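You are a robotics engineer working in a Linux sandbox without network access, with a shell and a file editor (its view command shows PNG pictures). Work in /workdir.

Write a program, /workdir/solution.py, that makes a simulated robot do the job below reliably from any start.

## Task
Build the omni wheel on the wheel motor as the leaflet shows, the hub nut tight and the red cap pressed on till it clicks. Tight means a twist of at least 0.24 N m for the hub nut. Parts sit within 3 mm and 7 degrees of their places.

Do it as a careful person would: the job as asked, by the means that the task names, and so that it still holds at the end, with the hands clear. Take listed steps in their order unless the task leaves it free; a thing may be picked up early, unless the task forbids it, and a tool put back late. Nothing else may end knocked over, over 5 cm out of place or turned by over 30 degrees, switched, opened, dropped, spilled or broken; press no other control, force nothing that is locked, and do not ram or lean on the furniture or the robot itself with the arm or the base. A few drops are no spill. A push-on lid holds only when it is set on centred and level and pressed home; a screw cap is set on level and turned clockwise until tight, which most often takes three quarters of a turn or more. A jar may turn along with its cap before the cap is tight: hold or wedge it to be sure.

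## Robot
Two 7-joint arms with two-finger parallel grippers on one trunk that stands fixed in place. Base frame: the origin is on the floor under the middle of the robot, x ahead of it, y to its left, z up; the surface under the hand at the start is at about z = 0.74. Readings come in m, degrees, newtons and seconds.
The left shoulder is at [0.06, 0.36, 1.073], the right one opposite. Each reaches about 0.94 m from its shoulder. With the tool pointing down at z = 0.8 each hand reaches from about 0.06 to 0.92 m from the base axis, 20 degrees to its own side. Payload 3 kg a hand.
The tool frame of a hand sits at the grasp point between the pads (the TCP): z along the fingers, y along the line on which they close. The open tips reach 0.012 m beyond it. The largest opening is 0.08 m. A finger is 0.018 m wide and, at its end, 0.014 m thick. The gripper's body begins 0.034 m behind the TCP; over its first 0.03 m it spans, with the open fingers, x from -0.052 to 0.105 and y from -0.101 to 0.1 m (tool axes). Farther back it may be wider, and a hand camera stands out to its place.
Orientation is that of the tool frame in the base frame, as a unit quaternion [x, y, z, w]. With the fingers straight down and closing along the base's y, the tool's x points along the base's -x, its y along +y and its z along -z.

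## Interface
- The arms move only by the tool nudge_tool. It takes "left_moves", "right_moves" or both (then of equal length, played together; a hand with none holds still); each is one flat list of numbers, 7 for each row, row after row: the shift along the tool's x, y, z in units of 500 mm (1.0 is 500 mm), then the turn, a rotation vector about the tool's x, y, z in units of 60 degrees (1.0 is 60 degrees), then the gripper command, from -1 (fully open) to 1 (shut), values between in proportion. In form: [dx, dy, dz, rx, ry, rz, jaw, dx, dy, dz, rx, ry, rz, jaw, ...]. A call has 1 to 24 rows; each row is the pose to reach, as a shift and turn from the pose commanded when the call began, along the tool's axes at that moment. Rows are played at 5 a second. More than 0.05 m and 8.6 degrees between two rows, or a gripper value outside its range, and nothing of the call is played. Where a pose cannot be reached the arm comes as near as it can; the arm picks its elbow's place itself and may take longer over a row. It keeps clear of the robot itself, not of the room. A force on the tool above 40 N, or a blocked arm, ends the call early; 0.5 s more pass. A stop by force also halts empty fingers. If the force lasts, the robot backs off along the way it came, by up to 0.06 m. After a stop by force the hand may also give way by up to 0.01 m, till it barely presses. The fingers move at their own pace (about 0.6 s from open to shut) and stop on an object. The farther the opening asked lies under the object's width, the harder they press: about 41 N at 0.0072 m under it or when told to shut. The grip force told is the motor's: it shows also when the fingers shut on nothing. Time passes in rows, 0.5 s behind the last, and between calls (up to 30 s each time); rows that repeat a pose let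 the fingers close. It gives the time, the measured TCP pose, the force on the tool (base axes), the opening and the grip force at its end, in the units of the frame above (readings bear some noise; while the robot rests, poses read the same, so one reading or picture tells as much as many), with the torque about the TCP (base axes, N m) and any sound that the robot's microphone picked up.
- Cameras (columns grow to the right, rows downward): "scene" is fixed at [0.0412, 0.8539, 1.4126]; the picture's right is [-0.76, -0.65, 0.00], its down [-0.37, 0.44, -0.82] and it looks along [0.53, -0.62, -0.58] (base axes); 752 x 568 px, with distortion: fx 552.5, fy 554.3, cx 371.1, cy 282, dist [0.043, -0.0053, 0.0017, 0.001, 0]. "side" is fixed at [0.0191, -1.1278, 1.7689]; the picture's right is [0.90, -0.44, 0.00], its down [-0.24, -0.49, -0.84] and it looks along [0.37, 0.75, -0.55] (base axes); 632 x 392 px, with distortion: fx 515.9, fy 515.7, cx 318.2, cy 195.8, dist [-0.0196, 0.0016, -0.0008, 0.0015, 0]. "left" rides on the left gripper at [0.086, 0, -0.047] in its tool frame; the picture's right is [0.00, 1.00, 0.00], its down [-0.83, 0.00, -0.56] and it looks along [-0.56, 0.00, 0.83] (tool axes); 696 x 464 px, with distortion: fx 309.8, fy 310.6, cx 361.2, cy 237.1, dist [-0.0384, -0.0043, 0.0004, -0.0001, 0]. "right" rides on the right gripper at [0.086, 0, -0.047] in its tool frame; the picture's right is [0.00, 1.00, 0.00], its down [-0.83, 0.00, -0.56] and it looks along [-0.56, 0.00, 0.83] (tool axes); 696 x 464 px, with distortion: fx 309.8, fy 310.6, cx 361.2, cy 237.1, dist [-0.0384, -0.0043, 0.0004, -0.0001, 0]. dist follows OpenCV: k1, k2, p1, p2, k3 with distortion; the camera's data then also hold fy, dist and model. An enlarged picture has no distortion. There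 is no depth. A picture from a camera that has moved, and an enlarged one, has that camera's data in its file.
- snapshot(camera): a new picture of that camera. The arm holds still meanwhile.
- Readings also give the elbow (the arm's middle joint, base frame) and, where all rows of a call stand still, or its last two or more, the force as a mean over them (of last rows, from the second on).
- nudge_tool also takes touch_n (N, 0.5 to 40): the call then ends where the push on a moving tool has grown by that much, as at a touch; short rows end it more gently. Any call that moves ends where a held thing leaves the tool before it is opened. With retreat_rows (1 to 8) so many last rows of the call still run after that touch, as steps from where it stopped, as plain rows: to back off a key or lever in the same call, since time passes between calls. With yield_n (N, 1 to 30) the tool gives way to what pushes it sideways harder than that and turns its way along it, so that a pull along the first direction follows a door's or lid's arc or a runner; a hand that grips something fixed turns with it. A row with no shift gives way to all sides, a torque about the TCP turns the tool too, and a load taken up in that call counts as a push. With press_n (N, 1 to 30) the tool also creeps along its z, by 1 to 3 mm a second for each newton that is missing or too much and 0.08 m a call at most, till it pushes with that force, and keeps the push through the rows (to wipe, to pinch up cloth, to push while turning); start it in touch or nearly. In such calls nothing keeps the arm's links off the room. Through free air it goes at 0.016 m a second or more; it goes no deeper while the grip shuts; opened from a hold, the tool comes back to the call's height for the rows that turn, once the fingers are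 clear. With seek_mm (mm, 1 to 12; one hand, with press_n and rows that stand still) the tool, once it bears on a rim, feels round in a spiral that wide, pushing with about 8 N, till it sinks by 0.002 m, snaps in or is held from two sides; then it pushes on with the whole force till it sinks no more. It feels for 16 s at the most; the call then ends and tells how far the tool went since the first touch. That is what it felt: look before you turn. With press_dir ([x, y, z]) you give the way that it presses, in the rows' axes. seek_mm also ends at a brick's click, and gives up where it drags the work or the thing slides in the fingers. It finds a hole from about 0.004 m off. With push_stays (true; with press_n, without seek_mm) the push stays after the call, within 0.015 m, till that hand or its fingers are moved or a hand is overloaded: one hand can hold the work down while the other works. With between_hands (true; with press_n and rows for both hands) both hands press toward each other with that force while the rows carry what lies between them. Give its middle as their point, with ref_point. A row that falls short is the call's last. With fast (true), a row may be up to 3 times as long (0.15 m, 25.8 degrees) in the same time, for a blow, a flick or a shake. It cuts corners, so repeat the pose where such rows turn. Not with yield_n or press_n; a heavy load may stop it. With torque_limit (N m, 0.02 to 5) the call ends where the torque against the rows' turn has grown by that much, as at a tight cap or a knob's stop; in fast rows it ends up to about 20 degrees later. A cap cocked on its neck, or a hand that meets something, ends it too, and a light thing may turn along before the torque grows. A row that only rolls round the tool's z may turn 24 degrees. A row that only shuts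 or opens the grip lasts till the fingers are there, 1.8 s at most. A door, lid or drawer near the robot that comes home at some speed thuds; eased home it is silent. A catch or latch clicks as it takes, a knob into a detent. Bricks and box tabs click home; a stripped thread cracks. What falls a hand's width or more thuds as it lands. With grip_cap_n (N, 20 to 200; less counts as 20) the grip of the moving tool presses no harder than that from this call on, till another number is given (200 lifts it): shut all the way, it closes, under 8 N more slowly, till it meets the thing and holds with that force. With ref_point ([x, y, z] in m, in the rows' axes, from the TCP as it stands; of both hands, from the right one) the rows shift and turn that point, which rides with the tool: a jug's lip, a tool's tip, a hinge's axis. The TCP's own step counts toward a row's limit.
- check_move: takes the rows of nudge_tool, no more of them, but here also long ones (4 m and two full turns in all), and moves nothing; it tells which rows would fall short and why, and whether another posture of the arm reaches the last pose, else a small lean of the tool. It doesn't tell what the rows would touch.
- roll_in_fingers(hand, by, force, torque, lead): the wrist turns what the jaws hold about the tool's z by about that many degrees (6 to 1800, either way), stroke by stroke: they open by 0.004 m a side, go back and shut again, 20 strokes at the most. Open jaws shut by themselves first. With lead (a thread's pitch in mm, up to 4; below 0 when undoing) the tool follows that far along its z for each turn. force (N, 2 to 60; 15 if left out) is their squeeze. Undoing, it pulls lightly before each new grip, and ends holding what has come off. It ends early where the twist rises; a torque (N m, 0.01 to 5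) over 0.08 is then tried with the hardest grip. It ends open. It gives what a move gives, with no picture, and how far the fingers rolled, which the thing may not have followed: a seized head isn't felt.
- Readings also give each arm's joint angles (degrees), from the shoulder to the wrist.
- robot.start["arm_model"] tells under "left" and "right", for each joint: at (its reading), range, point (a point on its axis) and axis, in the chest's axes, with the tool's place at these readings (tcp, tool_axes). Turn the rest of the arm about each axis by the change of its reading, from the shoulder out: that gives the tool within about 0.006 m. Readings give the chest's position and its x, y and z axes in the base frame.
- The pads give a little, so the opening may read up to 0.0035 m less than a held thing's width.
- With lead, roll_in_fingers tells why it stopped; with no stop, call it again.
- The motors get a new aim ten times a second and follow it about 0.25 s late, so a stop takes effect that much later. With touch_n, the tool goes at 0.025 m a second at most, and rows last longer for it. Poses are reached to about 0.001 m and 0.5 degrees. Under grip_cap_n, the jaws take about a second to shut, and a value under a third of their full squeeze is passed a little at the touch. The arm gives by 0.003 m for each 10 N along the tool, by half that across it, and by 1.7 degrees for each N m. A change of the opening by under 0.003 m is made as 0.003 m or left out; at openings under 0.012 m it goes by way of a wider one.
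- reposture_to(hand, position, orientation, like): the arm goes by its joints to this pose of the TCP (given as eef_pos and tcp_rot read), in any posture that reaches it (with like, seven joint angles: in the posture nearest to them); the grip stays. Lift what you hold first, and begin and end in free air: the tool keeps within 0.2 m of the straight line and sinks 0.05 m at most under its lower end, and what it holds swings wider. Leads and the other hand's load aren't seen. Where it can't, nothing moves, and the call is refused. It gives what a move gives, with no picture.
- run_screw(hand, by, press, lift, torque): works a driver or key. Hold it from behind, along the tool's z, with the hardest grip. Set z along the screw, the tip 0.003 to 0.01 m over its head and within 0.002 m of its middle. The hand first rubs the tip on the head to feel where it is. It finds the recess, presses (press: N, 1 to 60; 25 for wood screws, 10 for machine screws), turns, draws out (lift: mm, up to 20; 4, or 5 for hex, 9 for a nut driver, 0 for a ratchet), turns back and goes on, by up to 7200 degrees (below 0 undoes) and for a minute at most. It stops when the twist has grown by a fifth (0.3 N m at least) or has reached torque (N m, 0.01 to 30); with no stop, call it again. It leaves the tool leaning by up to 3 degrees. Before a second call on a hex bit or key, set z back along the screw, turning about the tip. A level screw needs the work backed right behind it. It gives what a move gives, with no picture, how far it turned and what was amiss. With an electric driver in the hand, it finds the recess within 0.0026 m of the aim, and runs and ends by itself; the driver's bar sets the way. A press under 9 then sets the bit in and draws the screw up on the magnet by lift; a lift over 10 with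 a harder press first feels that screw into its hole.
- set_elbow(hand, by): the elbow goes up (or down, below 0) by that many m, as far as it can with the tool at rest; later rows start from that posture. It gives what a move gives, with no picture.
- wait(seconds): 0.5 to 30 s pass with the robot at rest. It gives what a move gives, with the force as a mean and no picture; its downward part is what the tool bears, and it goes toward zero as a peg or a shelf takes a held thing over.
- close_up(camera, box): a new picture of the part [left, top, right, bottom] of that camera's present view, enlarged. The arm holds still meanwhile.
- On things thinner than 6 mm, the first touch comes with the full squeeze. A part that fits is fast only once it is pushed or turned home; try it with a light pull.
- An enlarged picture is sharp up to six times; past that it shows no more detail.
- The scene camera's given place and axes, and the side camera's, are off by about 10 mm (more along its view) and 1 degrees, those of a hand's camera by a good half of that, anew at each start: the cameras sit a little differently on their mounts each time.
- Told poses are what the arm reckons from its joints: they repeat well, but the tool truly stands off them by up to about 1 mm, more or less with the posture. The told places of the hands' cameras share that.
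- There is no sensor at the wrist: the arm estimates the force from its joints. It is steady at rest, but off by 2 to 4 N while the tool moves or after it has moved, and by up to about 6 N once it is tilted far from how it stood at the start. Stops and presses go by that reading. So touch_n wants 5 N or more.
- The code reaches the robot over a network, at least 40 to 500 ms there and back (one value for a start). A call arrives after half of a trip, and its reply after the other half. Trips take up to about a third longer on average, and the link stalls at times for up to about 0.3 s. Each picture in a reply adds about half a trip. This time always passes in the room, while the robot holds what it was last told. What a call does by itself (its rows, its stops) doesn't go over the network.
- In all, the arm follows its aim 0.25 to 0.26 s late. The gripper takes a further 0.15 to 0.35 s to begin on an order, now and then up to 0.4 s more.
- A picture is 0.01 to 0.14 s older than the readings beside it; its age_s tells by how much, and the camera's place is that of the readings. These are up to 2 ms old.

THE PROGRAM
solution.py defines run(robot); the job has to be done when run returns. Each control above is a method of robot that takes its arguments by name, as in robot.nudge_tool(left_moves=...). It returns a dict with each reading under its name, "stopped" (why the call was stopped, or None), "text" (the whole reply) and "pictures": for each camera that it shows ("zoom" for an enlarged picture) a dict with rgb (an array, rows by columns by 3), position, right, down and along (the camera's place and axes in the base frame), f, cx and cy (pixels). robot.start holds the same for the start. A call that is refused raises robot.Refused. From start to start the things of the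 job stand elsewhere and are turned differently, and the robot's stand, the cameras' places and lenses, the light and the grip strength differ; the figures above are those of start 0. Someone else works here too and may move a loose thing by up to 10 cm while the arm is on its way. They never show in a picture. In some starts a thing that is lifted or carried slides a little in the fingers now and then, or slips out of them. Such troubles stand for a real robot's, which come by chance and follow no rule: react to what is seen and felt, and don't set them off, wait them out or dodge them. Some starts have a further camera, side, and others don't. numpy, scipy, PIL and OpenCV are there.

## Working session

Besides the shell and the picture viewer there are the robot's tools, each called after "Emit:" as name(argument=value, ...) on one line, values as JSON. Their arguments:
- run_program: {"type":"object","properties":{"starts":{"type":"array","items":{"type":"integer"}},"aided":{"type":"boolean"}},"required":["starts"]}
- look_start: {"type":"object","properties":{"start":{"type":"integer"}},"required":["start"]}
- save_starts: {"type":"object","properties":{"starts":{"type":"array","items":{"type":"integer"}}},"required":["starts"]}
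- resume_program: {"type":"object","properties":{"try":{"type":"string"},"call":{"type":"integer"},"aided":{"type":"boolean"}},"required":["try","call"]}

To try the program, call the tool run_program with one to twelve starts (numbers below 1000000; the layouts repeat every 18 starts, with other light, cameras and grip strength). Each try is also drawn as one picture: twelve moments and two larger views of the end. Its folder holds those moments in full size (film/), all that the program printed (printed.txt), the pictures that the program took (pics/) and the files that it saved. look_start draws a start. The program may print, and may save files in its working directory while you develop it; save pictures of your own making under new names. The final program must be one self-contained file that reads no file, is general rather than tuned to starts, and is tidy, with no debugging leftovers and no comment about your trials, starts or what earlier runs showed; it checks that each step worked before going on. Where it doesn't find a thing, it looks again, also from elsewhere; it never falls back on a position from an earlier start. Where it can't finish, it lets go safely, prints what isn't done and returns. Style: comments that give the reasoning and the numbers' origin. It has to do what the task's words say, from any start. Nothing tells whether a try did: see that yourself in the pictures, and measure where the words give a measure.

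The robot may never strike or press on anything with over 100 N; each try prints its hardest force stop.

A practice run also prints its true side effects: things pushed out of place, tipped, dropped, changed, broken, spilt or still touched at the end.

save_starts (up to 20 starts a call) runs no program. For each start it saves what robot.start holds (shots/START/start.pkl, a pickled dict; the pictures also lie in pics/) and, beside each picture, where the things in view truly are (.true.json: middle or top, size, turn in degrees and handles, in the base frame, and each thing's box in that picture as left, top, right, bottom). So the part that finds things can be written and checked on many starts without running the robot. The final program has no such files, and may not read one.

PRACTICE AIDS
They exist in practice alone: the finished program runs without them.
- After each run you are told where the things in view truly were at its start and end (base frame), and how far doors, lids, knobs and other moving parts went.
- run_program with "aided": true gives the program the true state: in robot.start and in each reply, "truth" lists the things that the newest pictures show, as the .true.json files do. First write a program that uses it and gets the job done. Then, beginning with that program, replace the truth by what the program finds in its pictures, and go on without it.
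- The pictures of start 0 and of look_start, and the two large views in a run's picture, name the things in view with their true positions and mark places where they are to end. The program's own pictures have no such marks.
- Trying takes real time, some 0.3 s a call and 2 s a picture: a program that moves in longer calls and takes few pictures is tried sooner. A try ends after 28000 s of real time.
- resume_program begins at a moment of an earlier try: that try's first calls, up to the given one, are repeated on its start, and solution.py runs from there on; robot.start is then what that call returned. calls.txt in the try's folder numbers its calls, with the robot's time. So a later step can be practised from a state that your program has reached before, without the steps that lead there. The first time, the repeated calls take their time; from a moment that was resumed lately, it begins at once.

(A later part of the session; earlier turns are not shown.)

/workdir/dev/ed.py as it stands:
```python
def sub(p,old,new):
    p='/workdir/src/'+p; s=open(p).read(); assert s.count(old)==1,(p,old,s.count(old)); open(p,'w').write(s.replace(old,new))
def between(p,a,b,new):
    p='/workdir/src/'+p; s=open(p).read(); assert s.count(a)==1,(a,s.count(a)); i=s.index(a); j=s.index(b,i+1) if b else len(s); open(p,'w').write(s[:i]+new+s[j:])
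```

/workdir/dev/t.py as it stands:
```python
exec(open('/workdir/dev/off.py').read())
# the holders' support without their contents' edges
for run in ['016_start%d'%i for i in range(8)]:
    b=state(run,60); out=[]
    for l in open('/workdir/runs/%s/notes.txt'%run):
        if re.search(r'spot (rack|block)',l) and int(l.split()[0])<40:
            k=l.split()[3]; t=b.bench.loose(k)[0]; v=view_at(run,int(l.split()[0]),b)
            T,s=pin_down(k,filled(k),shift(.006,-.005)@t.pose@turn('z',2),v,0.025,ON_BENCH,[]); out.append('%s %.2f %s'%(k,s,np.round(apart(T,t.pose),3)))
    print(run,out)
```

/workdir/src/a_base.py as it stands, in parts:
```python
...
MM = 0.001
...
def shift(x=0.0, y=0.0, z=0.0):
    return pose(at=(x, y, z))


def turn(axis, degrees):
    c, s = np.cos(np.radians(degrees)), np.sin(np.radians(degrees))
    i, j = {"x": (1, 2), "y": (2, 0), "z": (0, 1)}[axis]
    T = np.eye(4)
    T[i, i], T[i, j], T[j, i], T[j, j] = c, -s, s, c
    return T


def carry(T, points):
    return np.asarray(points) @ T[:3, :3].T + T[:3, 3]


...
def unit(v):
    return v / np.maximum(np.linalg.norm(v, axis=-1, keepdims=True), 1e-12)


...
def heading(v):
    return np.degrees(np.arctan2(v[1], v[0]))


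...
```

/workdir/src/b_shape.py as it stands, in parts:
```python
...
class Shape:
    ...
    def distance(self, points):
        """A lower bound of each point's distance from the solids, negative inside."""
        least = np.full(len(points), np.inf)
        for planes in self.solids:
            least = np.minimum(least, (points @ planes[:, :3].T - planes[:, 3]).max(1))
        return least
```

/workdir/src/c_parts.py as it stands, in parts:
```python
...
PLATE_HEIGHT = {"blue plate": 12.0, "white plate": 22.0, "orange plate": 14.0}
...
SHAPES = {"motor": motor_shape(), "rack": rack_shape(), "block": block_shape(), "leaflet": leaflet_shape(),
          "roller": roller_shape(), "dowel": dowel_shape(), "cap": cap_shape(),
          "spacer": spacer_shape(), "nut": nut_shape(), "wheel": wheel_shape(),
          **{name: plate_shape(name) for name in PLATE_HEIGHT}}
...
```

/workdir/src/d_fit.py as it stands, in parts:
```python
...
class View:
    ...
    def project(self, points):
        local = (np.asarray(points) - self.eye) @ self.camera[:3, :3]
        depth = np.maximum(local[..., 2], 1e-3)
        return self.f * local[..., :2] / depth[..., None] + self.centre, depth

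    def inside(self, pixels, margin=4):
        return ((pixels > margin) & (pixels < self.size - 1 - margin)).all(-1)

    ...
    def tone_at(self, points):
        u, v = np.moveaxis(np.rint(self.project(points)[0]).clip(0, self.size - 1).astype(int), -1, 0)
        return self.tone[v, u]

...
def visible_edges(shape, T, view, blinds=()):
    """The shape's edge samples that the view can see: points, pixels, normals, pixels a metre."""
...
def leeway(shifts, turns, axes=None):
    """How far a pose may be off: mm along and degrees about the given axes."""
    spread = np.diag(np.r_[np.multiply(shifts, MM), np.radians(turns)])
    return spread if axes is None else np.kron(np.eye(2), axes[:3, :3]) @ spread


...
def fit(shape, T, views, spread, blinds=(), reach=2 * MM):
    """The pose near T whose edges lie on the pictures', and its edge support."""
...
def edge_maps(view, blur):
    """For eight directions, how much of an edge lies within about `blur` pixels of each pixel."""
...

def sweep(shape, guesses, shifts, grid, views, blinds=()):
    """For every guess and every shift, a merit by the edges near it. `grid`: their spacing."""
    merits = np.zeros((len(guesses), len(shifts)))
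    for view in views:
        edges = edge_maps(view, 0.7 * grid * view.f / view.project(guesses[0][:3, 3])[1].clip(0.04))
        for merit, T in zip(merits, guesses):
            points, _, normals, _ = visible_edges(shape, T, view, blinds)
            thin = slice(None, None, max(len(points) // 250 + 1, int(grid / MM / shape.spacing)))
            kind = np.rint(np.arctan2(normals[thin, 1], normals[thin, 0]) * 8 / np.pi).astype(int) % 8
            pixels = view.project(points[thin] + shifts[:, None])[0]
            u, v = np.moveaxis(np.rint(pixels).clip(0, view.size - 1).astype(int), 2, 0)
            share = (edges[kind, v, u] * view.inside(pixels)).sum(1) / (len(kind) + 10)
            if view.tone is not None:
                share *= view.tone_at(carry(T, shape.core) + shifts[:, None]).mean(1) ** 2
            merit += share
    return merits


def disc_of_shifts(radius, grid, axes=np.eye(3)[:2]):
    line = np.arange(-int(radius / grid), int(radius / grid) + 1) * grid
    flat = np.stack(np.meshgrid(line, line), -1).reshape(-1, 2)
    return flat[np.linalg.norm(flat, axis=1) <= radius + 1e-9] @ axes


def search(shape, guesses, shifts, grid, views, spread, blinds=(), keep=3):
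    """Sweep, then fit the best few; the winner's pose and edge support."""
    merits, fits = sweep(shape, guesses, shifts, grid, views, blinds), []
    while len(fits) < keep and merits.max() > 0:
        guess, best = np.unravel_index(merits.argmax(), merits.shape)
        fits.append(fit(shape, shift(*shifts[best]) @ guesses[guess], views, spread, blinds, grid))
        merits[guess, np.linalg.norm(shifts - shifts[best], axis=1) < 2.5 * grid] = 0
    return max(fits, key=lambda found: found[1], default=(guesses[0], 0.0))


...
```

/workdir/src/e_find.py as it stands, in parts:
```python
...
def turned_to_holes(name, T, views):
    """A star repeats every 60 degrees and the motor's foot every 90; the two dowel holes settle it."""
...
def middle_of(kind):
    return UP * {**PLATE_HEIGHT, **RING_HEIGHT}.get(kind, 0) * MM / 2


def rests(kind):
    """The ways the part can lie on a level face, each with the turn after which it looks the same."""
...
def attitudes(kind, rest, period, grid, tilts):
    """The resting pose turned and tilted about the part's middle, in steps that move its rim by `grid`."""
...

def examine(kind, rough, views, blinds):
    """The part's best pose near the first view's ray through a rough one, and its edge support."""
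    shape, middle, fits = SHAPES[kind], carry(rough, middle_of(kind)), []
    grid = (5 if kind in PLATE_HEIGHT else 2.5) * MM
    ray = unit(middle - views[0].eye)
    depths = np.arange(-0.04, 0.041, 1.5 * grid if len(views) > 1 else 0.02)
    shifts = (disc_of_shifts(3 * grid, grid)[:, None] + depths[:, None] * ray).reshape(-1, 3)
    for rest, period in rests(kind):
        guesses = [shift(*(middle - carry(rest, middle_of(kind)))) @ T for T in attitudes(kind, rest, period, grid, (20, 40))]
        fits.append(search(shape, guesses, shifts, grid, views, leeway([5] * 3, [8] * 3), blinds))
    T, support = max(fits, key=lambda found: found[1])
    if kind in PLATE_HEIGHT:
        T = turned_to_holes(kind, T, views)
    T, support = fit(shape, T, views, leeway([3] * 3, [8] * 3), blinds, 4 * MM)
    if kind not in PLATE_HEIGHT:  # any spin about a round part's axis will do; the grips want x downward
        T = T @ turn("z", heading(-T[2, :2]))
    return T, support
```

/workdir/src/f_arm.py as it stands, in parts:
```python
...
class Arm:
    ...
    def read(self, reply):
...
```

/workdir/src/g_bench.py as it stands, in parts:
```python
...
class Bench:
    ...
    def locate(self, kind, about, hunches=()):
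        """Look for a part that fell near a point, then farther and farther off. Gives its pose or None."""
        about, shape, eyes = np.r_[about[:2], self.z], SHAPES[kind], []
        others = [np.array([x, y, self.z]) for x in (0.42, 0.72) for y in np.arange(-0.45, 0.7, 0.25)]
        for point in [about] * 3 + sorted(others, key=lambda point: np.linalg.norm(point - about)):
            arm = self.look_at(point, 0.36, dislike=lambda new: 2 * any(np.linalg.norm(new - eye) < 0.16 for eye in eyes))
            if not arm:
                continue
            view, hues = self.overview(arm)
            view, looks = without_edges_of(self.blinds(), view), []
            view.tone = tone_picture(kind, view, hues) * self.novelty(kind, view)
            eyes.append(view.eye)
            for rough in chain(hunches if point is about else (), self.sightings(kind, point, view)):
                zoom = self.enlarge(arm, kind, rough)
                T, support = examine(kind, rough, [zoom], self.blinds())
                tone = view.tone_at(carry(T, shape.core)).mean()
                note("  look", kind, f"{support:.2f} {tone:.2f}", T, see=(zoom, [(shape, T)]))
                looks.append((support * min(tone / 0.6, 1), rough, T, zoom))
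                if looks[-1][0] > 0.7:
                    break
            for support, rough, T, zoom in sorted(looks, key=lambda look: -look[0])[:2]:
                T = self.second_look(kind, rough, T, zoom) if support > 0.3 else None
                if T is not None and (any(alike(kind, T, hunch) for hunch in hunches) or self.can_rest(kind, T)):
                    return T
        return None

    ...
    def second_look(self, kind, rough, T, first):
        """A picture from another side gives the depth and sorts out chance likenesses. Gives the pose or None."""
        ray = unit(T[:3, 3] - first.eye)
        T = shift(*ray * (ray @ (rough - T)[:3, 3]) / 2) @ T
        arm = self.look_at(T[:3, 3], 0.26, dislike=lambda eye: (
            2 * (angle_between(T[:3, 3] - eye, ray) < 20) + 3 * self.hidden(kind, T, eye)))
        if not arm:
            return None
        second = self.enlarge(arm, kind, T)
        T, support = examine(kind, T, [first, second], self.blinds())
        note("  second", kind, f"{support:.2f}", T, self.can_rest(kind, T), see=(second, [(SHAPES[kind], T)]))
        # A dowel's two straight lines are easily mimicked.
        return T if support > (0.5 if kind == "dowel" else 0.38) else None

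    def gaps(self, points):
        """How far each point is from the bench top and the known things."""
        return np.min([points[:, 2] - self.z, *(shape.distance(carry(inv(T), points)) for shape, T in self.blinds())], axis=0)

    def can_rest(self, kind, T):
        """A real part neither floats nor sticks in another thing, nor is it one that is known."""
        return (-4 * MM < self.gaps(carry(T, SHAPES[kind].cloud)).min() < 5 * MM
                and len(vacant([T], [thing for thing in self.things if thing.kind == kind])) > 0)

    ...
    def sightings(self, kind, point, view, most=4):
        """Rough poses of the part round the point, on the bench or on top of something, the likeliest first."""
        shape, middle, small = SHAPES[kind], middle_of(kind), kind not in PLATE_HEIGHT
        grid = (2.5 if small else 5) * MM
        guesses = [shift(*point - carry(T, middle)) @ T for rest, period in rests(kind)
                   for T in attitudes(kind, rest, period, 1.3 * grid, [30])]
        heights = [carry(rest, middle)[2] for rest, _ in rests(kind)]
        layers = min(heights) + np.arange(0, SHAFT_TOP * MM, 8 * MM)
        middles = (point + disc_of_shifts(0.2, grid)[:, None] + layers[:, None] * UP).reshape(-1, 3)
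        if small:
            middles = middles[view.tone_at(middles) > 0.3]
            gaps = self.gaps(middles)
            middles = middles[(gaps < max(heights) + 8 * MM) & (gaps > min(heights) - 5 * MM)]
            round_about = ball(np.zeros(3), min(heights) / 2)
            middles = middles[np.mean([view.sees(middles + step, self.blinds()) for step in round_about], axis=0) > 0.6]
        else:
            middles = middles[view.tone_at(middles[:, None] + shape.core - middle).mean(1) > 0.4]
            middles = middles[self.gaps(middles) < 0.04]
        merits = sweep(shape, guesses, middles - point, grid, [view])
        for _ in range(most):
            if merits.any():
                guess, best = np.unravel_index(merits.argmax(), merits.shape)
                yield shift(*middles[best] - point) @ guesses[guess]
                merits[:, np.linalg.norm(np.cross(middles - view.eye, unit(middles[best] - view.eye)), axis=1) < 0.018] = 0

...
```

```bash
cd /workdir; cat src/i_build.py; cat dev/rec.py dev/drop.py dev/off.py; cat /tmp/t.py
```

```text
# --------------------------------------------------------------------------
# Building the wheel
# --------------------------------------------------------------------------

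DOWEL_DEPTH = 10.0  # in the motor's flange
NOTCH_DEPTH = 3.0   # from a plate's top down to a seated roller's axis
CAP_DEPTH = 10.0    # of the shaft's tip in the cap
NUT_RUN = 10.0      # the nut slides down to this far above its seat; the rest is thread
# A part has gone in if the hand stops less than this (mm) above its aim. Each lies between what the
# hand springs back after a touch and the height of the lowest ledge that the part could catch on.
GONE_IN = {"dowel": 6, "roller": 3.5, "spacer": 5, "nut": 5, "cap": 7,
           "blue plate": 5, "white plate": 2.5, "orange plate": 2.5}
SQUEEZE = 40        # N
NUT_TWIST = 0.3     # N m: a quarter over the 0.24 asked, and still within a weak grip's hold
TRIES = 6


class Builder:
    def __init__(self, robot):
        self.robot = robot
        self.bench = Bench(robot)
        self.plan = None     # the one that is being carried out
        self.astray = None   # the kind of a part that has fallen and isn't found yet
        self.last_seen = {}  # where to look first for each kind

    def get_ready(self):
        bench = self.bench
        if not bench.motor:
            bench.find_motor_and_leaflet()
        for arm in bench.arms:
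            bench.calibrate(arm)
        bench.survey([kind for kind in KIT if not bench.loose(kind)])

    # ---- where things go

    def built(self, kind):
        return [thing for thing in self.bench.on(self.bench.motor) if thing.kind == kind]

    def top_plate(self):
        return next((thing for kind in reversed(PLATE_HEIGHT) for thing in self.built(kind)), None)

    def stacked(self, kind):
        """The pose of a plate, the spacer or the nut in the finished wheel."""
        heights = {**PLATE_HEIGHT, **RING_HEIGHT}
        below = sum(list(heights.values())[:list(heights).index(kind)])
        return raised(self.bench.motor.pose, (FLANGE_TOP + below) * MM)

    def seats(self, kind):
        """The free places for the next part of this kind."""
        motor, plate = self.bench.motor.pose, self.top_plate()
        if kind == "dowel":
            seats = [motor @ shift(side * DOWEL_RADIUS_ON_HUB * MM, 0, (FLANGE_TOP - DOWEL_DEPTH + DOWEL_HALF) * MM)
                     for side in (-1, 1)]
        elif kind == "roller":
            seats = [plate.pose @ turn("z", FIRST_SPOKE[plate.kind] + 30 + gap)
                     @ shift(ROLLER_CIRCLE * MM, 0, (PLATE_HEIGHT[plate.kind] - NOTCH_DEPTH) * MM)
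                     @ turn("z", 90) @ LYING for gap in range(0, 360, 60)]
        elif kind in PLATE_HEIGHT and plate:
            seats = [raised(plate.pose, PLATE_HEIGHT[plate.kind] * MM)]
        elif kind == "cap":
            seats = [raised(motor, (SHAFT_TOP - CAP_DEPTH) * MM)]
        else:
            seats = [raised(self.stacked(kind), NUT_RUN * MM * (kind == "nut"))]
        return vacant(seats, self.built(kind))

    # ---- finding parts again

    def lose(self, thing, near):
        self.bench.forget(thing)
        self.last_seen[thing.kind] = near

    def look_for(self, kind):
        """Find a part that isn't where it was. It may also have dropped into a seat, or back into its holder."""
        bench = self.bench
        places = [(T, bench.motor) for T in self.seats(kind)]
        for holder in bench.loose(HOLDERS.get(kind)):
            places += [(T, holder) for T in vacant([holder.pose @ T for T in CONTENTS[holder.kind][1]], bench.on(holder))]
        near = self.last_seen.get(kind, places[-1][1].at)
        T = bench.locate(kind, near, [T for T, _ in places if np.linalg.norm(T[:2, 3] - near[:2]) < 0.025])
        if T is not None:
            bench.things.append(Thing(kind, *next((place for place in places if alike(kind, T, place[0])), (T, None))))
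        elif kind not in FOOTPRINTS or bench.survey([kind], near):
            raise GiveUp(f"a {kind} is nowhere to be seen")
        note("FOUND", kind, bench.things[-1].pose, bench.things[-1].holder and bench.things[-1].holder.kind)
        self.astray = None

    def parts_for(self, kind):
        """The parts to choose from. One that lies astray goes first, as it may be in the others' way."""
        bench, holder = self.bench, HOLDERS.get(kind)
        if holder and not bench.loose(holder):
            bench.survey([holder], self.last_seen.get(holder))
        if not bench.loose(kind):
            self.look_for(kind)
        return [part for part in bench.loose(kind) if not part.holder] or bench.loose(kind)

    # ---- picking up

    def confirm(self, arm, part):
        """Measure the part from just above it. False if it isn't there any more."""
        bench, holder = self.bench, part.holder
        arm.rest()
        view = arm.picture(span(part.shape, part.pose, 0.035 if holder else 0.012))
        if holder:  # it has more edges than the part, and tells better where that is
            shape = Shape().add(holder.shape, np.eye(4))
            for each in bench.on(holder):
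                shape.add(each.shape, inv(holder.pose) @ each.pose)
            T, support = search(shape, [holder.pose], disc_of_shifts(5 * MM, MM), MM, [view],
                                leeway([3, 3, 2], [0.1, 0.1, 1]), bench.blinds(holder, *bench.on(holder)), keep=1)
            note("  holder", f"{support:.2f}", T, see=(view, [(shape, T)]))
            if support < FOUND:
                return False
            bench.move(holder, T)
            play = leeway([0.2, 0.2, 1] if part.kind == "roller" else [0.3, 0.3, 0.1], [0.5] * 3, part.pose)
            T, support = fit(part.shape, part.pose, [view], play, bench.blinds(part), MM)
        else:
            T, support = search(part.shape, [part.pose], disc_of_shifts(8 * MM, MM), MM, [view],
                                leeway([3, 3, 2], [0.1, 0.1, 3]), bench.blinds(part), keep=2)
        note("  confirm", f"{support:.2f}", T, "moved", (step_between(part.pose, T)[:3] / MM).round(1),
             see=(view, [(part.shape, T)]))
        if support > 0.36:  # black rollers in a row hide much of each other's outline
            part.pose = T
        return support > 0.36

    def pick_up(self, plan):
        bench, arm, part, grip = self.bench, plan.arm, plan.part, plan.grip
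        self.plan = plan
        bench.travel(arm, backed_off(part.pose @ plan.pick, 0.04), grip.opening)
        try:
            if not self.confirm(arm, part):
                raise Trouble(f"the {part.kind} isn't where it was")
            target = part.pose @ plan.pick
            for gap in (0.025, 0.012, 0):
                touched = arm.home_in(backed_off(target, gap), touch_n=7)
                if touched and apart(arm.tool, target)[0] > 4 * MM:
                    raise Trouble(f"the fingers met something on their way down to the {part.kind}")
            arm.set_jaw(0, grip_cap_n=SQUEEZE)
            note("  grip", f"{arm.opening / MM:.1f} {arm.squeeze}", (step_between(target, arm.tool)[:3] / MM).round(1), arm.force)
            self.check_grip()
        except Trouble:
            self.lose(part.holder or part, part.at)
            raise
        hold = inv(arm.tool) @ part.pose @ plan.pick @ inv(grip.tool)
        # The fingers centre and square the part; only the shifts along the pads and the pitch stay.
        arm.load, arm.hold = part, nudged(inv(grip.tool), step_between(inv(grip.tool), hold) * [1, 0, 1, 0, 1, 0])
        bench.things.remove(part)
        arm.go(raised(arm.aim, 0.03), step=0.01)

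    def check_grip(self):
        """The pads give, so the opening reads up to 3.5 mm under the part's width."""
        plan = self.plan
        if not -4.5 * MM < plan.arm.opening - plan.grip.width < 2 * MM:
            raise Trouble(f"the fingers are {plan.arm.opening / MM:.0f} mm apart, which doesn't fit the {plan.part.kind}")

    # ---- setting down

    def measure_hold(self, arm):
        """See how the part sits in the fingers; it may have slid or tipped on the way."""
        part, expected, blinds = arm.load, arm.tool @ arm.hold, self.bench.blinds()
        view = arm.picture(span(part.shape, expected, 0.01))
        spread = leeway([1, 0.2, 1], [0.5, 2, 0.5], arm.tool)
        T, support = fit(part.shape, expected, [view], spread, blinds)
        pads = arm.tool @ shift(z=6 * MM)
        tipped = [pads @ turn("y", pitch) @ inv(pads) @ expected for pitch in ([0] if part.kind == "roller" else range(-15, 16, 3))]
        slid, better = search(part.shape, tipped, disc_of_shifts(8 * MM, MM, arm.tool[:3, [0, 2]].T), MM, [view], spread, blinds)
        if better > support + 0.08:
            note("  SLID", f"{support:.2f}")
            T, support = slid, better
        note("  hold", f"{support:.2f}", (step_between(arm.hold, inv(arm.tool) @ T) * [1e3, 1e3, 1e3, 57, 57, 57]).round(1),
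             see=(view, [(part.shape, T)]))
        if support < FOUND:
            raise Trouble(f"the {part.kind} doesn't sit in the fingers as it should")
        arm.hold = inv(arm.tool) @ T

    def measure_wheel(self, arm):
        """Fit the top plate, or the motor, in a new picture. Gives the change of its pose.

        The held part is measured by the same camera from the same place, so the camera's errors cancel."""
        bench = self.bench
        base = self.top_plate() or bench.motor
        view = arm.picture(span(base.shape, base.pose, 0.003))
        if arm.load:
            view.blinds.append((arm.load.shape, arm.tool @ arm.hold))
        T, support = search(base.shape, [levelled(base.pose) @ turn("z", yaw) for yaw in (-2, 0, 2)],
                            disc_of_shifts(4.5 * MM, 1.5 * MM), 2 * MM, [view], leeway([2, 2, 1.5], [0.1, 0.1, 1.5]),
                            bench.blinds(base), keep=2)
        note("  wheel", base.kind, f"{support:.2f}", T, see=(view, [(base.shape, T)]))
        if support < FOUND:
            raise Trouble(f"the {base.kind} doesn't look as it should")
        change = T @ inv(base.pose)
        bench.move(bench.motor, shift(*(T[:3, 3] - base.at)) @ bench.motor.pose)
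        base.pose = T
        return change

    def lower_in(self, target, entry):
        """Come down to the target, feeling round where the part catches. Gives the height that is left."""
        arm, kind = self.plan.arm, self.plan.part.kind
        for gap in (0.011, 0.003):
            arm.home_in(raised(target, entry + gap))
        height = arm.feel_down(target)
        note("  in", self.plan.part.kind, (step_between(target, arm.tool)[:3] / MM).round(1), arm.force)
        caught = np.inf
        while GONE_IN[kind] * MM < height < caught - 2 * MM:
            caught = height
            arm.aim = arm.tool
            if kind in PLATE_HEIGHT and height < 9 * MM:
                # The star's heads have caught on the rollers' ends, where they have only a degree of play.
                hub = shift(*self.bench.motor.at)
                rocking = 2 * np.sin(np.linspace(0, 4 * np.pi, ROWS_A_CALL))
                arm.press_down(5, [hub @ turn("z", angle) @ inv(hub) @ arm.aim for angle in rocking])
            else:
                arm.press_down(8, [arm.aim] * 2, seek_mm=3)
            height = arm.feel_down(target)
            note("  in2", (step_between(target, arm.tool)[:3] / MM).round(1), arm.force)
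        self.check_grip()
        return height

    def set_in(self):
        bench, arm, part, goal = self.bench, self.plan.arm, self.plan.part, self.plan.goal
        # How far above its seat the part first has to fit: over the shaft's tip, a hole's or a notch's mouth.
        entry = {"dowel": DOWEL_DEPTH * MM, "roller": (NOTCH_DEPTH + 2) * MM}.get(
            part.kind, bench.motor.at[2] + SHAFT_TOP * MM - goal[2, 3])
        bench.travel(arm, raised(goal @ inv(arm.hold), entry + 0.022))
        for _ in range(3):
            arm.rest()
            self.check_grip()
            self.measure_hold(arm)
            goal = self.measure_wheel(arm) @ goal
            target = goal @ inv(arm.hold)
            if bench.clearance(HAND_BODY, target, bench.cloud()) < MM:
                raise Trouble(f"the {part.kind} has slid too far in the fingers")
            arm.heard = ""
            height = self.lower_in(target, entry)
            if height < GONE_IN[part.kind] * MM:
                break
            note("RETRY", part.kind)
            arm.go(raised(arm.aim, max(entry - height, 0) + 0.022), step=0.01)
        else:
            raise Trouble(f"the {part.kind} stops {height / MM:.0f} mm above its seat")
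        if part.kind == "cap":
            self.click_cap(arm)
        self.let_go(goal, bench.motor)
        self.check_seated(arm, part)

    def click_cap(self, arm):
        if "snap" not in arm.heard:
            arm.press_down(27, [arm.aim] * 10)  # push fits want up to 24 N
        note("  cap heard", arm.heard)
        if "snap" not in arm.heard:
            raise Trouble("the cap didn't click")

    def check_seated(self, arm, part):
        arm.rest()
        view = arm.picture(span(part.shape, part.pose, 0.012))
        T, support = fit(part.shape, part.pose, [view], leeway([1, 1, 1.5], [2, 2, 2]), self.bench.blinds(part))
        note("  seated", part.kind, f"{support:.2f}", (step_between(part.pose, T) * [1e3, 1e3, 1e3, 57, 57, 57]).round(1),
             see=(view, [(part.shape, T)]))
        if support < FOUND:
            self.lose(part, part.at)
            self.astray = part.kind
            raise Trouble(f"the {part.kind} isn't seen in its seat")
        if not alike(part.kind, T, part.pose):
            part.pose, part.holder = T, None
            raise Trouble(f"the {part.kind} hasn't gone home")

    def set_down(self, goal, holder=None):
        arm = self.plan.arm
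        self.bench.travel(arm, raised(goal @ inv(arm.hold), 0.03))
        arm.feel_down(goal @ inv(arm.hold))
        note("  set down", self.plan.part.kind, (step_between(goal @ inv(arm.hold), arm.tool)[:3] / MM).round(1), goal)
        self.let_go(goal, holder)

    def let_go(self, T, holder):
        arm, part = self.plan.arm, self.plan.part
        arm.set_jaw(max(self.plan.grip.width, arm.opening) + 5 * MM)
        arm.load, part.pose, part.holder = None, T, holder
        self.bench.things.append(part)
        arm.go(backed_off(arm.aim, 0.04), step=0.015)

    # ---- the steps

    def shift_aside(self, part):
        """Put the part on a free spot from where a hand can bring it to its seat."""
        bench, kind = self.bench, part.kind
        there = [Thing(kind, shift(*spot) @ turn("z", yaw) @ rest) for spot in bench.free_spots(part)
                 for rest, period in rests(kind)[:1 if kind == "dowel" else None] for yaw in range(0, max(period, 1), 45)]
        onward = {plan.part: None for plan in options(bench, there, self.seats(kind))} if there else {}
        plan = first_in_reach(bench, options(bench, [part], [thing.pose for thing in onward], building=False))
        if not plan:
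            raise Trouble(f"no hand can get at the {kind}")
        self.pick_up(plan)
        self.set_down(plan.goal)

    def clear_round_motor(self):
        """Small parts that the finished wheel would shut in have to go aside while there is room."""
        bench = self.bench
        for kind in RING_HEIGHT:
            part = self.parts_for(kind)[0]
            if np.linalg.norm(part.at - bench.motor.at) < 0.2:
                bench.things.append(Thing("wheel", bench.motor.pose))
                later = options(bench, [part], self.seats(kind))
                bench.things.pop()
                note("later", kind, [round(plan.cost, 2) for plan in later[:1]])
                if not later or later[0].cost > 3:
                    self.shift_aside(part)

    def put_on(self, kind, count=1):
        """Till the wheel has this many parts of the kind."""
        for _ in range(3):
            parts = self.parts_for(kind) if len(self.built(kind)) < count else []
            if not parts:
                return
            plan = first_in_reach(self.bench, options(self.bench, parts, self.seats(kind)))
            if plan:
                self.pick_up(plan)
                self.set_in()
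                return
            note("NOPLAN", kind)
            self.shift_aside(parts[0])
        raise Trouble(f"no hand can bring the {kind} to its seat")

    def nut_height(self, arm, nut):
        """How far the nut is above the spacer."""
        seat = self.stacked("nut")
        view = arm.picture(ball(seat[:3, 3] + 0.012 * UP, 0.03))
        T, support = search(nut.shape, [raised(seat, z * MM) for z in range(-2, 20)], disc_of_shifts(MM, MM), MM, [view],
                            leeway([0.3, 0.3, 2], [1, 1, 0.1]), self.bench.blinds(nut))
        note("  nut at", round((T[2, 3] - seat[2, 3]) / MM, 1), f"{support:.2f}", T, see=(view, [(nut.shape, T)]))
        if support < FOUND:
            raise Trouble("the nut isn't seen on the shaft")
        nut.pose = raised(seat, T[2, 3] - seat[2, 3])
        return T[2, 3] - seat[2, 3]

    def tighten(self):
        bench, nut = self.bench, self.built("nut")[0]
        plan = first_in_reach(bench, [plan for plan in options(bench, [nut], [nut.pose]) if plan.grip.cost == 0])
        if not plan:
            raise Trouble("no hand can get over the nut")
        arm, upright = plan.arm, inv(self.stacked("nut")[:3, :3]) @ nut.pose[:3, :3]
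        pick = pose(upright) @ plan.pick
        bench.travel(arm, raised(nut.pose @ plan.pick, 0.03), plan.grip.opening)
        arm.rest()
        self.measure_wheel(arm)
        self.nut_height(arm, nut)
        for _ in range(5):
            arm.home_in(raised(nut.pose @ pick, 4 * MM))
            arm.home_in(nut.pose @ pick)
            stopped = arm.roll(by=1080, force=25, torque=NUT_TWIST, lead=1.5)
            note("  roll", stopped, arm.force, arm.moment, arm.opening)
            if self.nut_height(arm, nut) < 2.5 * MM and "twist" in (stopped or ""):
                arm.roll(by=60, force=25, torque=NUT_TWIST)  # once more, in case a jolt ended it
                note("  again", arm.heard)
                arm.go(raised(arm.aim, 0.04), step=0.015)
                return
        raise Trouble("the nut doesn't come tight")

    def take_stock(self):
        """After a mishap: free the hands, and find what has fallen."""
        bench, plan = self.bench, self.plan
        for arm in bench.arms:
            arm.rest()
            arm.aim = arm.tool
            if arm.load and arm.opening > 3 * MM:
                arm.go(raised(arm.aim, 0.03), step=0.01)
                self.set_down(plan.part.pose @ plan.pick @ inv(plan.grip.tool), plan.part.holder)
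            elif arm.load:
                self.lose(arm.load, (arm.tool @ arm.hold)[:3, 3])
                self.astray, arm.load = arm.load.kind, None
            elif arm in bench.unparked:
                arm.set_jaw(min(arm.opening + 6 * MM * (arm.jaw == 0), WIDE_OPEN))
                arm.go(backed_off(arm.aim, 0.04), step=0.015)
        if self.astray:
            self.look_for(self.astray)

    def persist(self, step, *args):
        for attempt in range(TRIES):
            try:
                checkpoint(self)
                if attempt:
                    self.take_stock()
                return step(*args)
            except (Trouble, self.robot.Refused) as trouble:
                note("TROUBLE", trouble)
                reason = trouble
        raise GiveUp(reason)

    def stand_clear(self):
        for arm in self.bench.unparked:
            self.bench.park(arm)


def steps_of(builder):
    put_on = builder.put_on
    return [("finding the kit", builder.get_ready), ("making room", builder.clear_round_motor),
            *((f"dowel {n}", put_on, "dowel", n) for n in (1, 2)), ("blue plate", put_on, "blue plate"),
            *((f"roller {n}", put_on, "roller", n) for n in range(1, 7)), ("white plate", put_on, "white plate"),
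            *((f"roller {n}", put_on, "roller", n) for n in range(7, 13)), ("orange plate", put_on, "orange plate"),
            ("spacer", put_on, "spacer"), ("nut", put_on, "nut"), ("tightening the nut", builder.tighten),
            ("cap", put_on, "cap")]


def run(robot):
    builder = Builder(robot)
    for name, *step in steps_of(builder):
        note("STEP", name)
        builder.persist(*step)
    builder.stand_clear()
    note("DONE")

# ---- practice recorder (not part of the final program)
import pickle as _pk, time as _tm, traceback as _tb, io as _io
class _Rec:
    def __init__(s, robot):
        s._r=robot; s.start=robot.start; s.Refused=robot.Refused; s.log=[('start',{},s._strip(robot.start))]; s.n=0; s.real={}; s.clock=0
    def _strip(s,r):
        r=dict(r); r['pictures']={c:{k:v for k,v in p.items() if k!='rgb'} for c,p in r['pictures'].items()}; return r
    def __getattr__(s,name):
        f=getattr(s._r,name)
        def call(**kw):
            s.n+=1; t=_tm.time()
            try: r=f(**kw)
            except s.Refused as e:
                s.log.append((name,kw,str(e))); note('REFUSED',name,str(e)); raise
            a=s.real.setdefault(name,[0,0]); a[0]+=1; a[1]=round(a[1]+_tm.time()-t,1); s.clock=r.get('clock',s.clock)
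            extra=[l for l in r['text'].split('\n') if not l.startswith(('left_','right_','left joints allow','right joints allow','chest','clock'))]
            if extra and name not in ('snapshot','close_up','check_move'): note('   TEXT',' | '.join(extra).replace("the force on the tool changed by as much as was asked; the commanded pose now lies on the row's line, as far along as the tool got",'touch')[:400])
            s.log.append((name,kw,s._strip(r))); return r
        return call
_NOTES=[]; _SEEN=[]; _CP=[]
def note(*a,see=None):
    def f(x):
        if isinstance(x,np.ndarray) and x.shape==(4,4): return '%s y%.1f t%.1f'%(np.round(x[:3,3]*1e3,1),heading(x[:3,0]),angle_between(x[:3,2],UP))
        return str(x)
    np.set_printoptions(suppress=True,linewidth=170)
    line='%d %.0fs '%(REC.n,REC.clock)+' '.join(map(f,a)); _NOTES.append(line)
    if globals().get('ECHO'): print(line)
    if see:
        view,items=see; im=np.ascontiguousarray((255*(view.rgb/255.)**0.7).astype(np.uint8))
        for k,(sh,T) in enumerate(items):
            for p in visible_edges(sh,T,view)[1]: cv2.circle(im,tuple(np.rint(p*16).astype(int).tolist()),14,((0,255,0),(255,255,0),(0,255,255))[k%3],-1,cv2.LINE_AA,4)
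        cv2.putText(im,line[:70],(3,16),0,.55,(255,255,0),1,cv2.LINE_AA)
        _SEEN.append((REC.n,line,cv2.imencode('.jpg',im[...,::-1],[1,85])[1].tobytes()))
class _P(_pk.Pickler):
    def persistent_id(s,o):
        if o is REC: return 'robot'
        if isinstance(o,type) and globals().get(o.__name__) is o: return o.__name__
class _U(_pk.Unpickler):
    def persistent_load(s,k): return REC if k=='robot' else globals()[k]
def checkpoint(b):
    f=_io.BytesIO(); _P(f).dump(b); _CP.append((REC.n,f.getvalue())); note('=== checkpoint')
_run=run
def run(robot):
    global REC
    REC=_Rec(robot); t=_tm.time(); c=_tm.process_time()
    try: _run(REC)
    except Exception: note('CRASH',_tb.format_exc()[-900:]); print(_tb.format_exc()[-110:])
    finally:
        note('real %.0f cpu %.0f'%(_tm.time()-t,_tm.process_time()-c),REC.real)
        _pk.dump(REC.log,open('log.pkl','wb')); _pk.dump(_SEEN,open('seen.pkl','wb')); _pk.dump(_CP,open('cp.pkl','wb')); open('notes.txt','w').write('\n'.join(_NOTES)+'\n')

# ---- practice only: let parts fall on purpose, to try the recovery
import random as _rnd
DROP_P={'roller':.22,'dowel':.35,'blue plate':.3,'white plate':.3,'orange plate':.3,'spacer':.4,'nut':.4,'cap':.4}
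_set_in=Builder.set_in; _play=Arm.play; _R=_rnd.Random(); _ARMED=[False]
def set_in(self):
    if not hasattr(self,'seeded'): self.seeded=True; _R.seed(float(self.bench.motor.at.sum()))
    _ARMED[0]=_R.random()<DROP_P[self.plan.part.kind]
    return _set_in(self)
def play(self,poses,jaws=None,**o):
    if _ARMED[0] and self.load and not o and len(poses)>4:
        _ARMED[0]=False; k=_R.randrange(len(poses)); rows=(poses+poses[-1:]*3)[:k+3]; j=[self.jaw]*k+[self.opening+0.01]*3
        cut=max(len(rows)-20,0)
        if cut: _play(self,rows[:cut],j[:cut])
        _play(self,rows[cut:],j[cut:]); note('DROP',self.load.kind,k,len(poses),rows[k]@self.hold)
        _play(self,[self.aim]*2,[0,0])
        return 'the held thing left the tool'
    return _play(self,poses,jaws,**o)
Builder.set_in=set_in; Arm.play=play
# offline: state(run, call) gives the builder at a checkpoint with a replaying robot
exec(open('/workdir/dev/common.py').read())
exec(open('/workdir/dev/rec.py').read())
ECHO=True
class Diverged(BaseException): pass
class Replay:
    class Refused(Exception): pass
    def __init__(s,d,n=0):
        s.log=load_run(d); s.n=n; s.start=s.full(s.log[0][2])
    def full(s,r): return {**r,'pictures':{c:with_rgb(p) for c,p in r['pictures'].items() if os.path.exists(p['file'] or '')}}
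    def __getattr__(s,name):
        def call(**kw):
            if name=='check_move':
                if s.n+1<len(s.log) and s.log[s.n+1][0]==name: s.n+=1; REC.n=s.n; return s.log[s.n][2]
                REC.n=s.n; return dict(text='every row is in reach',pictures={})
            s.n+=1
            while s.n<len(s.log) and s.log[s.n][0]=='check_move': s.n+=1
            REC.n=s.n
            if s.n>=len(s.log) or s.log[s.n][0]!=name: raise Diverged('%d wanted %s'%(s.n,name))
            r=s.log[s.n][2]
            if isinstance(r,str): raise s.Refused(r)
            return s.full(r)
        return call
def state(run,n=None):
    global REC
    d='/workdir/runs/'+run; cps=pickle.load(open(d+'/cp.pkl','rb'))
    if n==0:
        REC=_Rec(Replay(d)); return Builder(REC)
    k,b=[c for c in cps if n is None or c[0]<=n][-1]
    REC=_Rec(Replay(d,k)); REC.n=k
    return _U(_io.BytesIO(b)).load()
def seen(pat='',cols=3):
    import re
    ims=[cv2.imdecode(np.frombuffer(b,np.uint8),1)[...,::-1] for n,l,b in _SEEN if re.search(pat,l)][:24]; W=min(696,1600//cols)
    save([cv2.resize(i,(W,W*2//3),interpolation=cv2.INTER_AREA) for i in ims],cols)
def view_at(run,n,b):
    log=load_run('/workdir/runs/'+run); side=log[n][1]['camera']; arm=[a for a in b.bench.arms if a.side==side][0]
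    k=max(i for i in range(n) if isinstance(log[i][2],dict) and side+'_eef_pos' in log[i][2]); arm.read(log[k][2])
    v=View(with_rgb(list(log[n][2]['pictures'].values())[0])); v.tool=pose((v.camera@inv(CAMERA_MOUNT))[:3,:3],arm.tool[:3,3]); v.camera=v.tool@arm.mount
    v.blinds=[(finger_solids(arm.opening),v.tool)]; return v
exec(open('/workdir/dev/off.py').read())
ims=[]
for run,n,kind,pt in (('018_start16',53,'dowel',(.66,-.1)),('018_start17',49,'dowel',(.7,0)),('018_start14',50,'dowel',(.78,-.12)),('018_start14',112,'dowel',(.72,.05)),('018_start9',119,'blue plate',(.65,.15)),('018_start13',547,'cap',(.565,.09))):
    b=state(run,n); bench=b.bench
    for a in bench.arms: a.load=None
    v=view_at(run,n,b); hues=hue_picture(v)-bench_hue(v,.74)
    v=without_edges_of(bench.blinds(),v); v.tone=tone_picture(kind,v,hues)*bench.novelty(kind,v)
    t=time.time(); S=list(bench.sightings(kind,np.array([*pt,.74]),v,2)); print(run,'%.1f'%(time.time()-t),[show(T) for T in S])
    t=time.time(); T,s=examine(kind,S[0],[v],bench.blinds()); print('   %.1f'%(time.time()-t),show(T),round(s,2))
    v.rgb=np.uint8(v.rgb*(0.5+0.5*bench.novelty(kind,v))[...,None]); ims.append(cv2.resize(draw(v,[(SHAPES[kind],T)]),(533,355)))
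save(ims,3)
for run,n in (('018_start17',57),('018_start14',123)):
    b=state(run,n); p=b.parts_for('dowel')[0]; o=options(b.bench,[p],[shift(.45,-.25,.744)@turn('z',y)@LYING for y in (0,45,90,135)],False); print(len(o),[round(x.cost,2) for x in o[:1]])
for run,n in (('018_start10',705),):
    b=state(run,n); log=load_run('/workdir/runs/'+run); k=[i for i in range(n,n+12) if log[i][0]=='snapshot'][0]; v=view_at(run,k,b); v.tone=tone_picture('roller',v,hue_picture(v)-bench_hue(v,.74))
    R=shift(.6294,-.2174,.7405)@turn('z',159.6); print([v.tone_at(carry(R@P,SHAPES['roller'].core)).mean().round(2).item().__round__(2) for P in CONTENTS['rack'][1]])
```

```bash
cd /workdir; cat dev/ed.py dev/common.py dev/tr.sh dev/stat.py; cat > /tmp/e.py <<'EOF'
exec(open('/workdir/dev/ed.py').read())
EOF
```

```text
def sub(p,old,new):
    p='/workdir/src/'+p; s=open(p).read(); assert s.count(old)==1,(p,old,s.count(old)); open(p,'w').write(s.replace(old,new))
def between(p,a,b,new):
    p='/workdir/src/'+p; s=open(p).read(); assert s.count(a)==1,(a,s.count(a)); i=s.index(a); j=s.index(b,i+1) if b else len(s); open(p,'w').write(s[:i]+new+s[j:])
import sys,pickle,glob,os,time,json
for f in sorted(glob.glob('/workdir/src/*.py')):
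    exec(compile(open(f).read(),f,'exec'))
from PIL import Image
np.set_printoptions(suppress=True,linewidth=170,precision=4)
def draw(view,items,blinds=(),scale=1,col=((0,255,0),(255,255,0),(0,255,255),(255,0,255))):
    im=cv2.resize(view.rgb,None,fx=scale,fy=scale,interpolation=cv2.INTER_CUBIC)
    im=np.ascontiguousarray((255*(im/255.)**0.7).astype(np.uint8))
    for k,(sh,T) in enumerate(items):
        pts,px,n,sc=visible_edges(sh,T,view,list(blinds)+[it for j,it in enumerate(items) if j!=k])
        for p in (px+0.5)*scale-0.5: cv2.circle(im,tuple(np.rint(p*16).astype(int).tolist()),12,col[k%len(col)],-1,cv2.LINE_AA,4)
    return im
def save(ims,cols=2,out='/workdir/dev/s.png'):
    H=max(i.shape[0] for i in ims);W=max(i.shape[1] for i in ims)
    sh=np.zeros((H*((len(ims)+cols-1)//cols),W*cols,3),np.uint8)
    for k,i in enumerate(ims): sh[k//cols*H:k//cols*H+i.shape[0],k%cols*W:k%cols*W+i.shape[1]]=i
    Image.fromarray(sh).save(out)
def show(T): return '%s yaw %.1f tilt %.2f'%(np.round(T[:3,3]*1e3,1),heading(T[:3,0]),angle_between(T[:3,2],UP))
def param_fit(make,P,items,spread,free=None,sizes=(2,1.5,1,0.7,0.5,0.4,0.3,0.3),sig=2.0):
    """items: list of [view,T,blinds]; common pose correction + per view correction."""
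    names=free or list(P); P=dict(P); n=len(names); m=len(items)
    tot=np.zeros(n+6+6*m); pv=leeway([.5]*3,[.05]*3)
    for size in sizes:
        sh=make(P); alt=[make({**P,k:P[k]+1e-4}) for k in names]
        A=[];O=[];W=[];S=[]
        for i,(v,T,bl) in enumerate(items):
            eye=carry(inv(T),v.eye); p0=sh.edges_from(eye)[0]; seen=v.sees(carry(T,p0),[*bl,(sh,T)])
            pts,pull,off,w,sc=edge_equations(sh,T,v,bl,size*MM)
            r=np.zeros((len(pts),len(tot)))
            for k,a in enumerate(alt):
                r[:,k]=(((a.edges_from(eye)[0]-p0)[seen]@T[:3,:3].T)*pull).sum(1)/1e-4*sig
            J=np.c_[pull,np.cross(pts-T[:3,3],pull)]
            r[:,n:n+6]=J@spread; r[:,n+6+6*i:n+12+6*i]=J@pv
            A.append(r);O.append(off);W.append(w);S.append(sc)
        A,O,W,S=map(np.concatenate,(A,O,W,S))
        st=robust_solve(A,O,W,np.maximum(0.5*size*MM*S,0.5),tot); tot+=st
        for k,nm in enumerate(names): P[nm]+=st[k]*sig
        for i,it in enumerate(items): it[1]=nudged(it[1],spread@st[n:n+6]+pv@st[n+6+6*i:n+12+6*i])
    print({k:round(float(P[k]),2) for k in names})
    sh=make(P)
    for v,T,bl in items: print('  ',show(T),'%.2f'%edge_support(sh,T,[v],bl))
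    return P
def load(f,err=None):
    d=pickle.load(open(f,'rb')); v=View(d,err); v.d=d; return v
def load_run(d):
    """log with rgb put back in"""
    log=pickle.load(open(d+'/log.pkl','rb'))
    files=sorted(glob.glob(d+'/pics/*.png'),key=lambda f:int(os.path.basename(f).split('_')[0]))
    first=[f for f in files if os.path.basename(f).startswith('000_')]; rest=[f for f in files if f not in first]
    for c,p in log[0][2]['pictures'].items(): p['file']=d+'/pics/000_%s.png'%c
    k=max(0,len(rest)-sum(len(r['pictures']) for _,_,r in log[1:] if isinstance(r,dict)))
    for name,kw,r in log[1:]:
        if isinstance(r,dict):
            for c,p in r['pictures'].items():
                p['file']=rest[k] if k<len(rest) else None; k+=1
    return log
def with_rgb(p): return {**p,'rgb':np.array(Image.open(p['file']).convert('RGB'))}
cd /workdir; for d in runs/$1; do echo "== $d"; grep -E "${2:-TROUBLE|FOUND|NOPLAN|RETRY|set down|straighten|real|DONE|Error|GiveUp:|DROP}" $d/notes.txt | grep -v "its way: the held thing left" | sed 's/the commanded pose is now the measured one//; s/arm stopped on its way: stopped//; s/  */ /g; s/\(set down [a-z ]*\)\[[^]]*\]/\1/' | sed 's/{.*//' | awk '{k=$0; sub(/^[0-9]+ [0-9]+s/,"",k); if (k!=a && k!=b) {$2=""; print}; b=a; a=k}' | cut -c1-${3:-110}; done
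import sys,glob,re,numpy as np,collections
np.set_printoptions(suppress=True,linewidth=200,precision=2)
D=collections.defaultdict(list)
def vec(s): return [float(x) for x in s.split()]
for pat in sys.argv[1:]:
  for d in sorted(glob.glob('/workdir/runs/'+pat)):
    kind='?'
    for l in open(d+'/notes.txt'):
        w=d.split('/')[-1].replace('_start','/')+':'+l.split(' ')[0]
        if m:=re.search(r' plan (.*) (left|right) ',l): kind=m[1]
        elif m:=re.search(r' (hold) ([\d.]+) \[(.*?)\]',l): D[m[1],kind].append((w,[float(m[2])]+vec(m[3])))
        elif m:=re.search(r' (seated) \D*([\d.]+) \[(.*?)\]',l): D[m[1],kind].append((w,[float(m[2])]+vec(m[3])))
        elif m:=re.search(r'  (in) \D*?\[(.*?)\]',l): D[m[1],kind].append((w,vec(m[2])))
        elif m:=re.search(r'  (grip) ([\d.]+) ([\d.]+) ',l): D[m[1],kind].append((w,[float(m[2]),float(m[3])]))
        elif m:=re.search(r'  (confirm) ([\d.]+) .*moved \[(.*?)\]',l): D[m[1],kind].append((w,[float(m[2])]+vec(m[3])))
        elif m:=re.search(r'  (holder) ([\d.]+) ',l): D[m[1],kind].append((w,[float(m[2])]))
        elif m:=re.search(r'  (wheel) (\D*) ([\d.]+) ',l): D[m[1],m[2]].append((w,[float(m[3])]))
for k in sorted(D):
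    a=np.array([v for _,v in D[k]]); print('%-8s%-13s%3d'%(*k,len(a)),'min',a.min(0),'max',a.max(0),D[k][a[:,0].argmin()][0])
```

```bash
cd /workdir; cat > /tmp/e.py <<'EOF'
exec(open('/workdir/dev/ed.py').read())
between('d_fit.py','def sweep(','def disc_of_shifts','''def sweep(shape, guesses, shifts, grid, views, blinds=(), possible=True):
    """For every guess and every shift that is possible with it, a merit by the edges near it.

    `grid` is the spacing of the shifts."""
    merits = np.zeros((len(guesses), len(shifts)))
    for view in views:
        edges = edge_maps(view, 0.7 * grid * view.f / view.project(guesses[0][:3, 3])[1].clip(0.04))
        for merit, T, tried in zip(merits, guesses, np.broadcast_to(possible, merits.shape)):
            if not tried.any():
                continue
            points, _, normals, _ = visible_edges(shape, T, view, blinds)
            thin = slice(None, None, max(len(points) // 250 + 1, int(grid / MM / shape.spacing)))
            kind = np.rint(np.arctan2(normals[thin, 1], normals[thin, 0]) * 8 / np.pi).astype(int) % 8
            pixels = view.project(points[thin] + shifts[tried, None])[0]
            u, v = np.moveaxis(np.rint(pixels).clip(0, view.size - 1).astype(int), 2, 0)
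            share = (edges[kind, v, u] * view.inside(pixels)).sum(1) / (len(kind) + 10)
            if view.tone is not None:
                share *= view.tone_at(carry(T, shape.core) + shifts[tried, None]).mean(1) ** 2
            merit[tried] += share
    return merits


''')
sub('d_fit.py','''def search(shape, guesses, shifts, grid, views, spread, blinds=(), keep=3):''','''def search(shape, guesses, shifts, grid, views, spread, blinds=(), keep=3, possible=True):''')
sub('d_fit.py','''sweep(shape, guesses, shifts, grid, views, blinds), []''','''sweep(shape, guesses, shifts, grid, views, blinds, possible), []''')
between('e_find.py','\n\ndef examine(',None,'')
sub('g_bench.py','T, support = examine(kind, rough, [zoom], self.blinds())','T, support = self.examine(kind, rough, [zoom])')
sub('g_bench.py','T, support = examine(kind, T, [first, second], self.blinds())','T, support = self.examine(kind, T, [first, second])')
between('g_bench.py','    def gaps(self','    def can_rest','''    def examine(self, kind, rough, views):
        """The part's best pose near the first view's ray through a rough one, and its edge support."""
        shape, middle, blinds, fits = SHAPES[kind], carry(rough, middle_of(kind)), self.blinds(), []
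        grid = (5 if kind in PLATE_HEIGHT else 2.5) * MM
        ray = unit(middle - views[0].eye)
        depths = np.arange(-0.04, 0.041, max(1.5 * grid, 8 * MM * (len(views) == 1)))
        shifts = (disc_of_shifts(3 * grid, grid)[:, None] + depths[:, None] * ray).reshape(-1, 3)
        for rest, period in rests(kind):
            guesses = [shift(*(middle - carry(rest, middle_of(kind)))) @ T
                       for T in attitudes(kind, rest, period, grid, (20, 40))]
            fits.append(search(shape, guesses, shifts, grid, views, leeway([5] * 3, [8] * 3), blinds,
                               possible=self.may_lie(kind, guesses, shifts)))
        T, support = max(fits, key=lambda found: found[1])
        if kind in PLATE_HEIGHT:
            T = turned_to_holes(kind, T, views)
        T, support = fit(shape, T, views, leeway([3] * 3, [8] * 3), blinds, 4 * MM)
        if kind not in PLATE_HEIGHT:  # any spin about a round part's axis will do; the grips want x downward
            T = T @ turn("z", heading(-T[2, :2]))
        return T, support

    def to_things(self, points):
        """How far each point is from the known things."""
        return np.min([shape.distance(carry(inv(T), points)) for shape, T in self.blinds()], axis=0)

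    def gaps(self, points):
        return np.minimum(points[:, 2] - self.z, self.to_things(points))

    def may_lie(self, kind, guesses, shifts):
        """For each guess and shift: does the part lie flat on the bench, or above it and near a prop?"""
        corners, middle = SHAPES[kind].corners, middle_of(kind)
        propped = self.to_things(carry(guesses[0], middle) + shifts) < np.linalg.norm(corners - middle, axis=1).max()
        under = np.array([[carry(T, corners)[:, 2].min()] for T in guesses]) + shifts[:, 2] - self.z
        flat = np.array([[not 0.01 < abs(T[2, 2]) < 0.99] for T in guesses])
        return (under > -4 * MM) & (propped | flat & (under < 4 * MM))

''')
sub('g_bench.py','merits = sweep(shape, guesses, middles - point, grid, [view])','merits = sweep(shape, guesses, middles - point, grid, [view], possible=self.may_lie(kind, guesses, middles - point))')
EOF
python3 /tmp/e.py; sed -i 's/examine(kind,S\[0\],\[v\],bench.blinds())/bench.examine(kind,S[0],[v])/' /tmp/t.py; head -11 /tmp/t.py > /tmp/t1.py; python3 /tmp/t1.py
```

```text
018_start16 26.2 ['[670.  -82.5 744. ] yaw 98.3 tilt 90.00', '[575.  10. 808.] yaw -81.7 tilt 120.00']
   0.4 [670.9 -98.7 767.8] yaw 145.4 tilt 9.67 0.44
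018_start17 28.0 ['[637.5 -47.5 760. ] yaw 98.3 tilt 60.00', '[632.5 -27.5 768. ] yaw -0.0 tilt 30.00']
   1.0 [646.6 -51.  765.9] yaw 2.9 tilt 21.43 0.61
018_start14 5.0 ['[582.5 -90.  784. ] yaw -10.3 tilt 120.00', '[ 805.  -147.5  760. ] yaw -37.1 tilt 120.00']
   1.3 [588.  -92.8 798.5] yaw -15.1 tilt 133.44 0.59
018_start14 23.9 ['[607.5 105.  744. ] yaw 116.1 tilt 90.00', '[600. 120. 752.] yaw 116.1 tilt 90.00']
   0.8 [608.5 106.6 742.3] yaw 119.1 tilt 86.73 0.81
018_start9 16.2 ['[662.4 163.2 791.2] yaw 53.6 tilt 150.00', '[675. 140. 740.] yaw 40.2 tilt 0.00']
   5.8 [660.4 161.9 794.6] yaw 55.6 tilt 154.49 0.3
018_start13 3.0 ['[544.1 160.9 749.3] yaw 4.1 tilt 30.00', '[548.  135.7 832.8] yaw -93.5 tilt 60.00']
   1.5 [558.6 140.2 799.6] yaw -67.0 tilt 131.71 0.9
```

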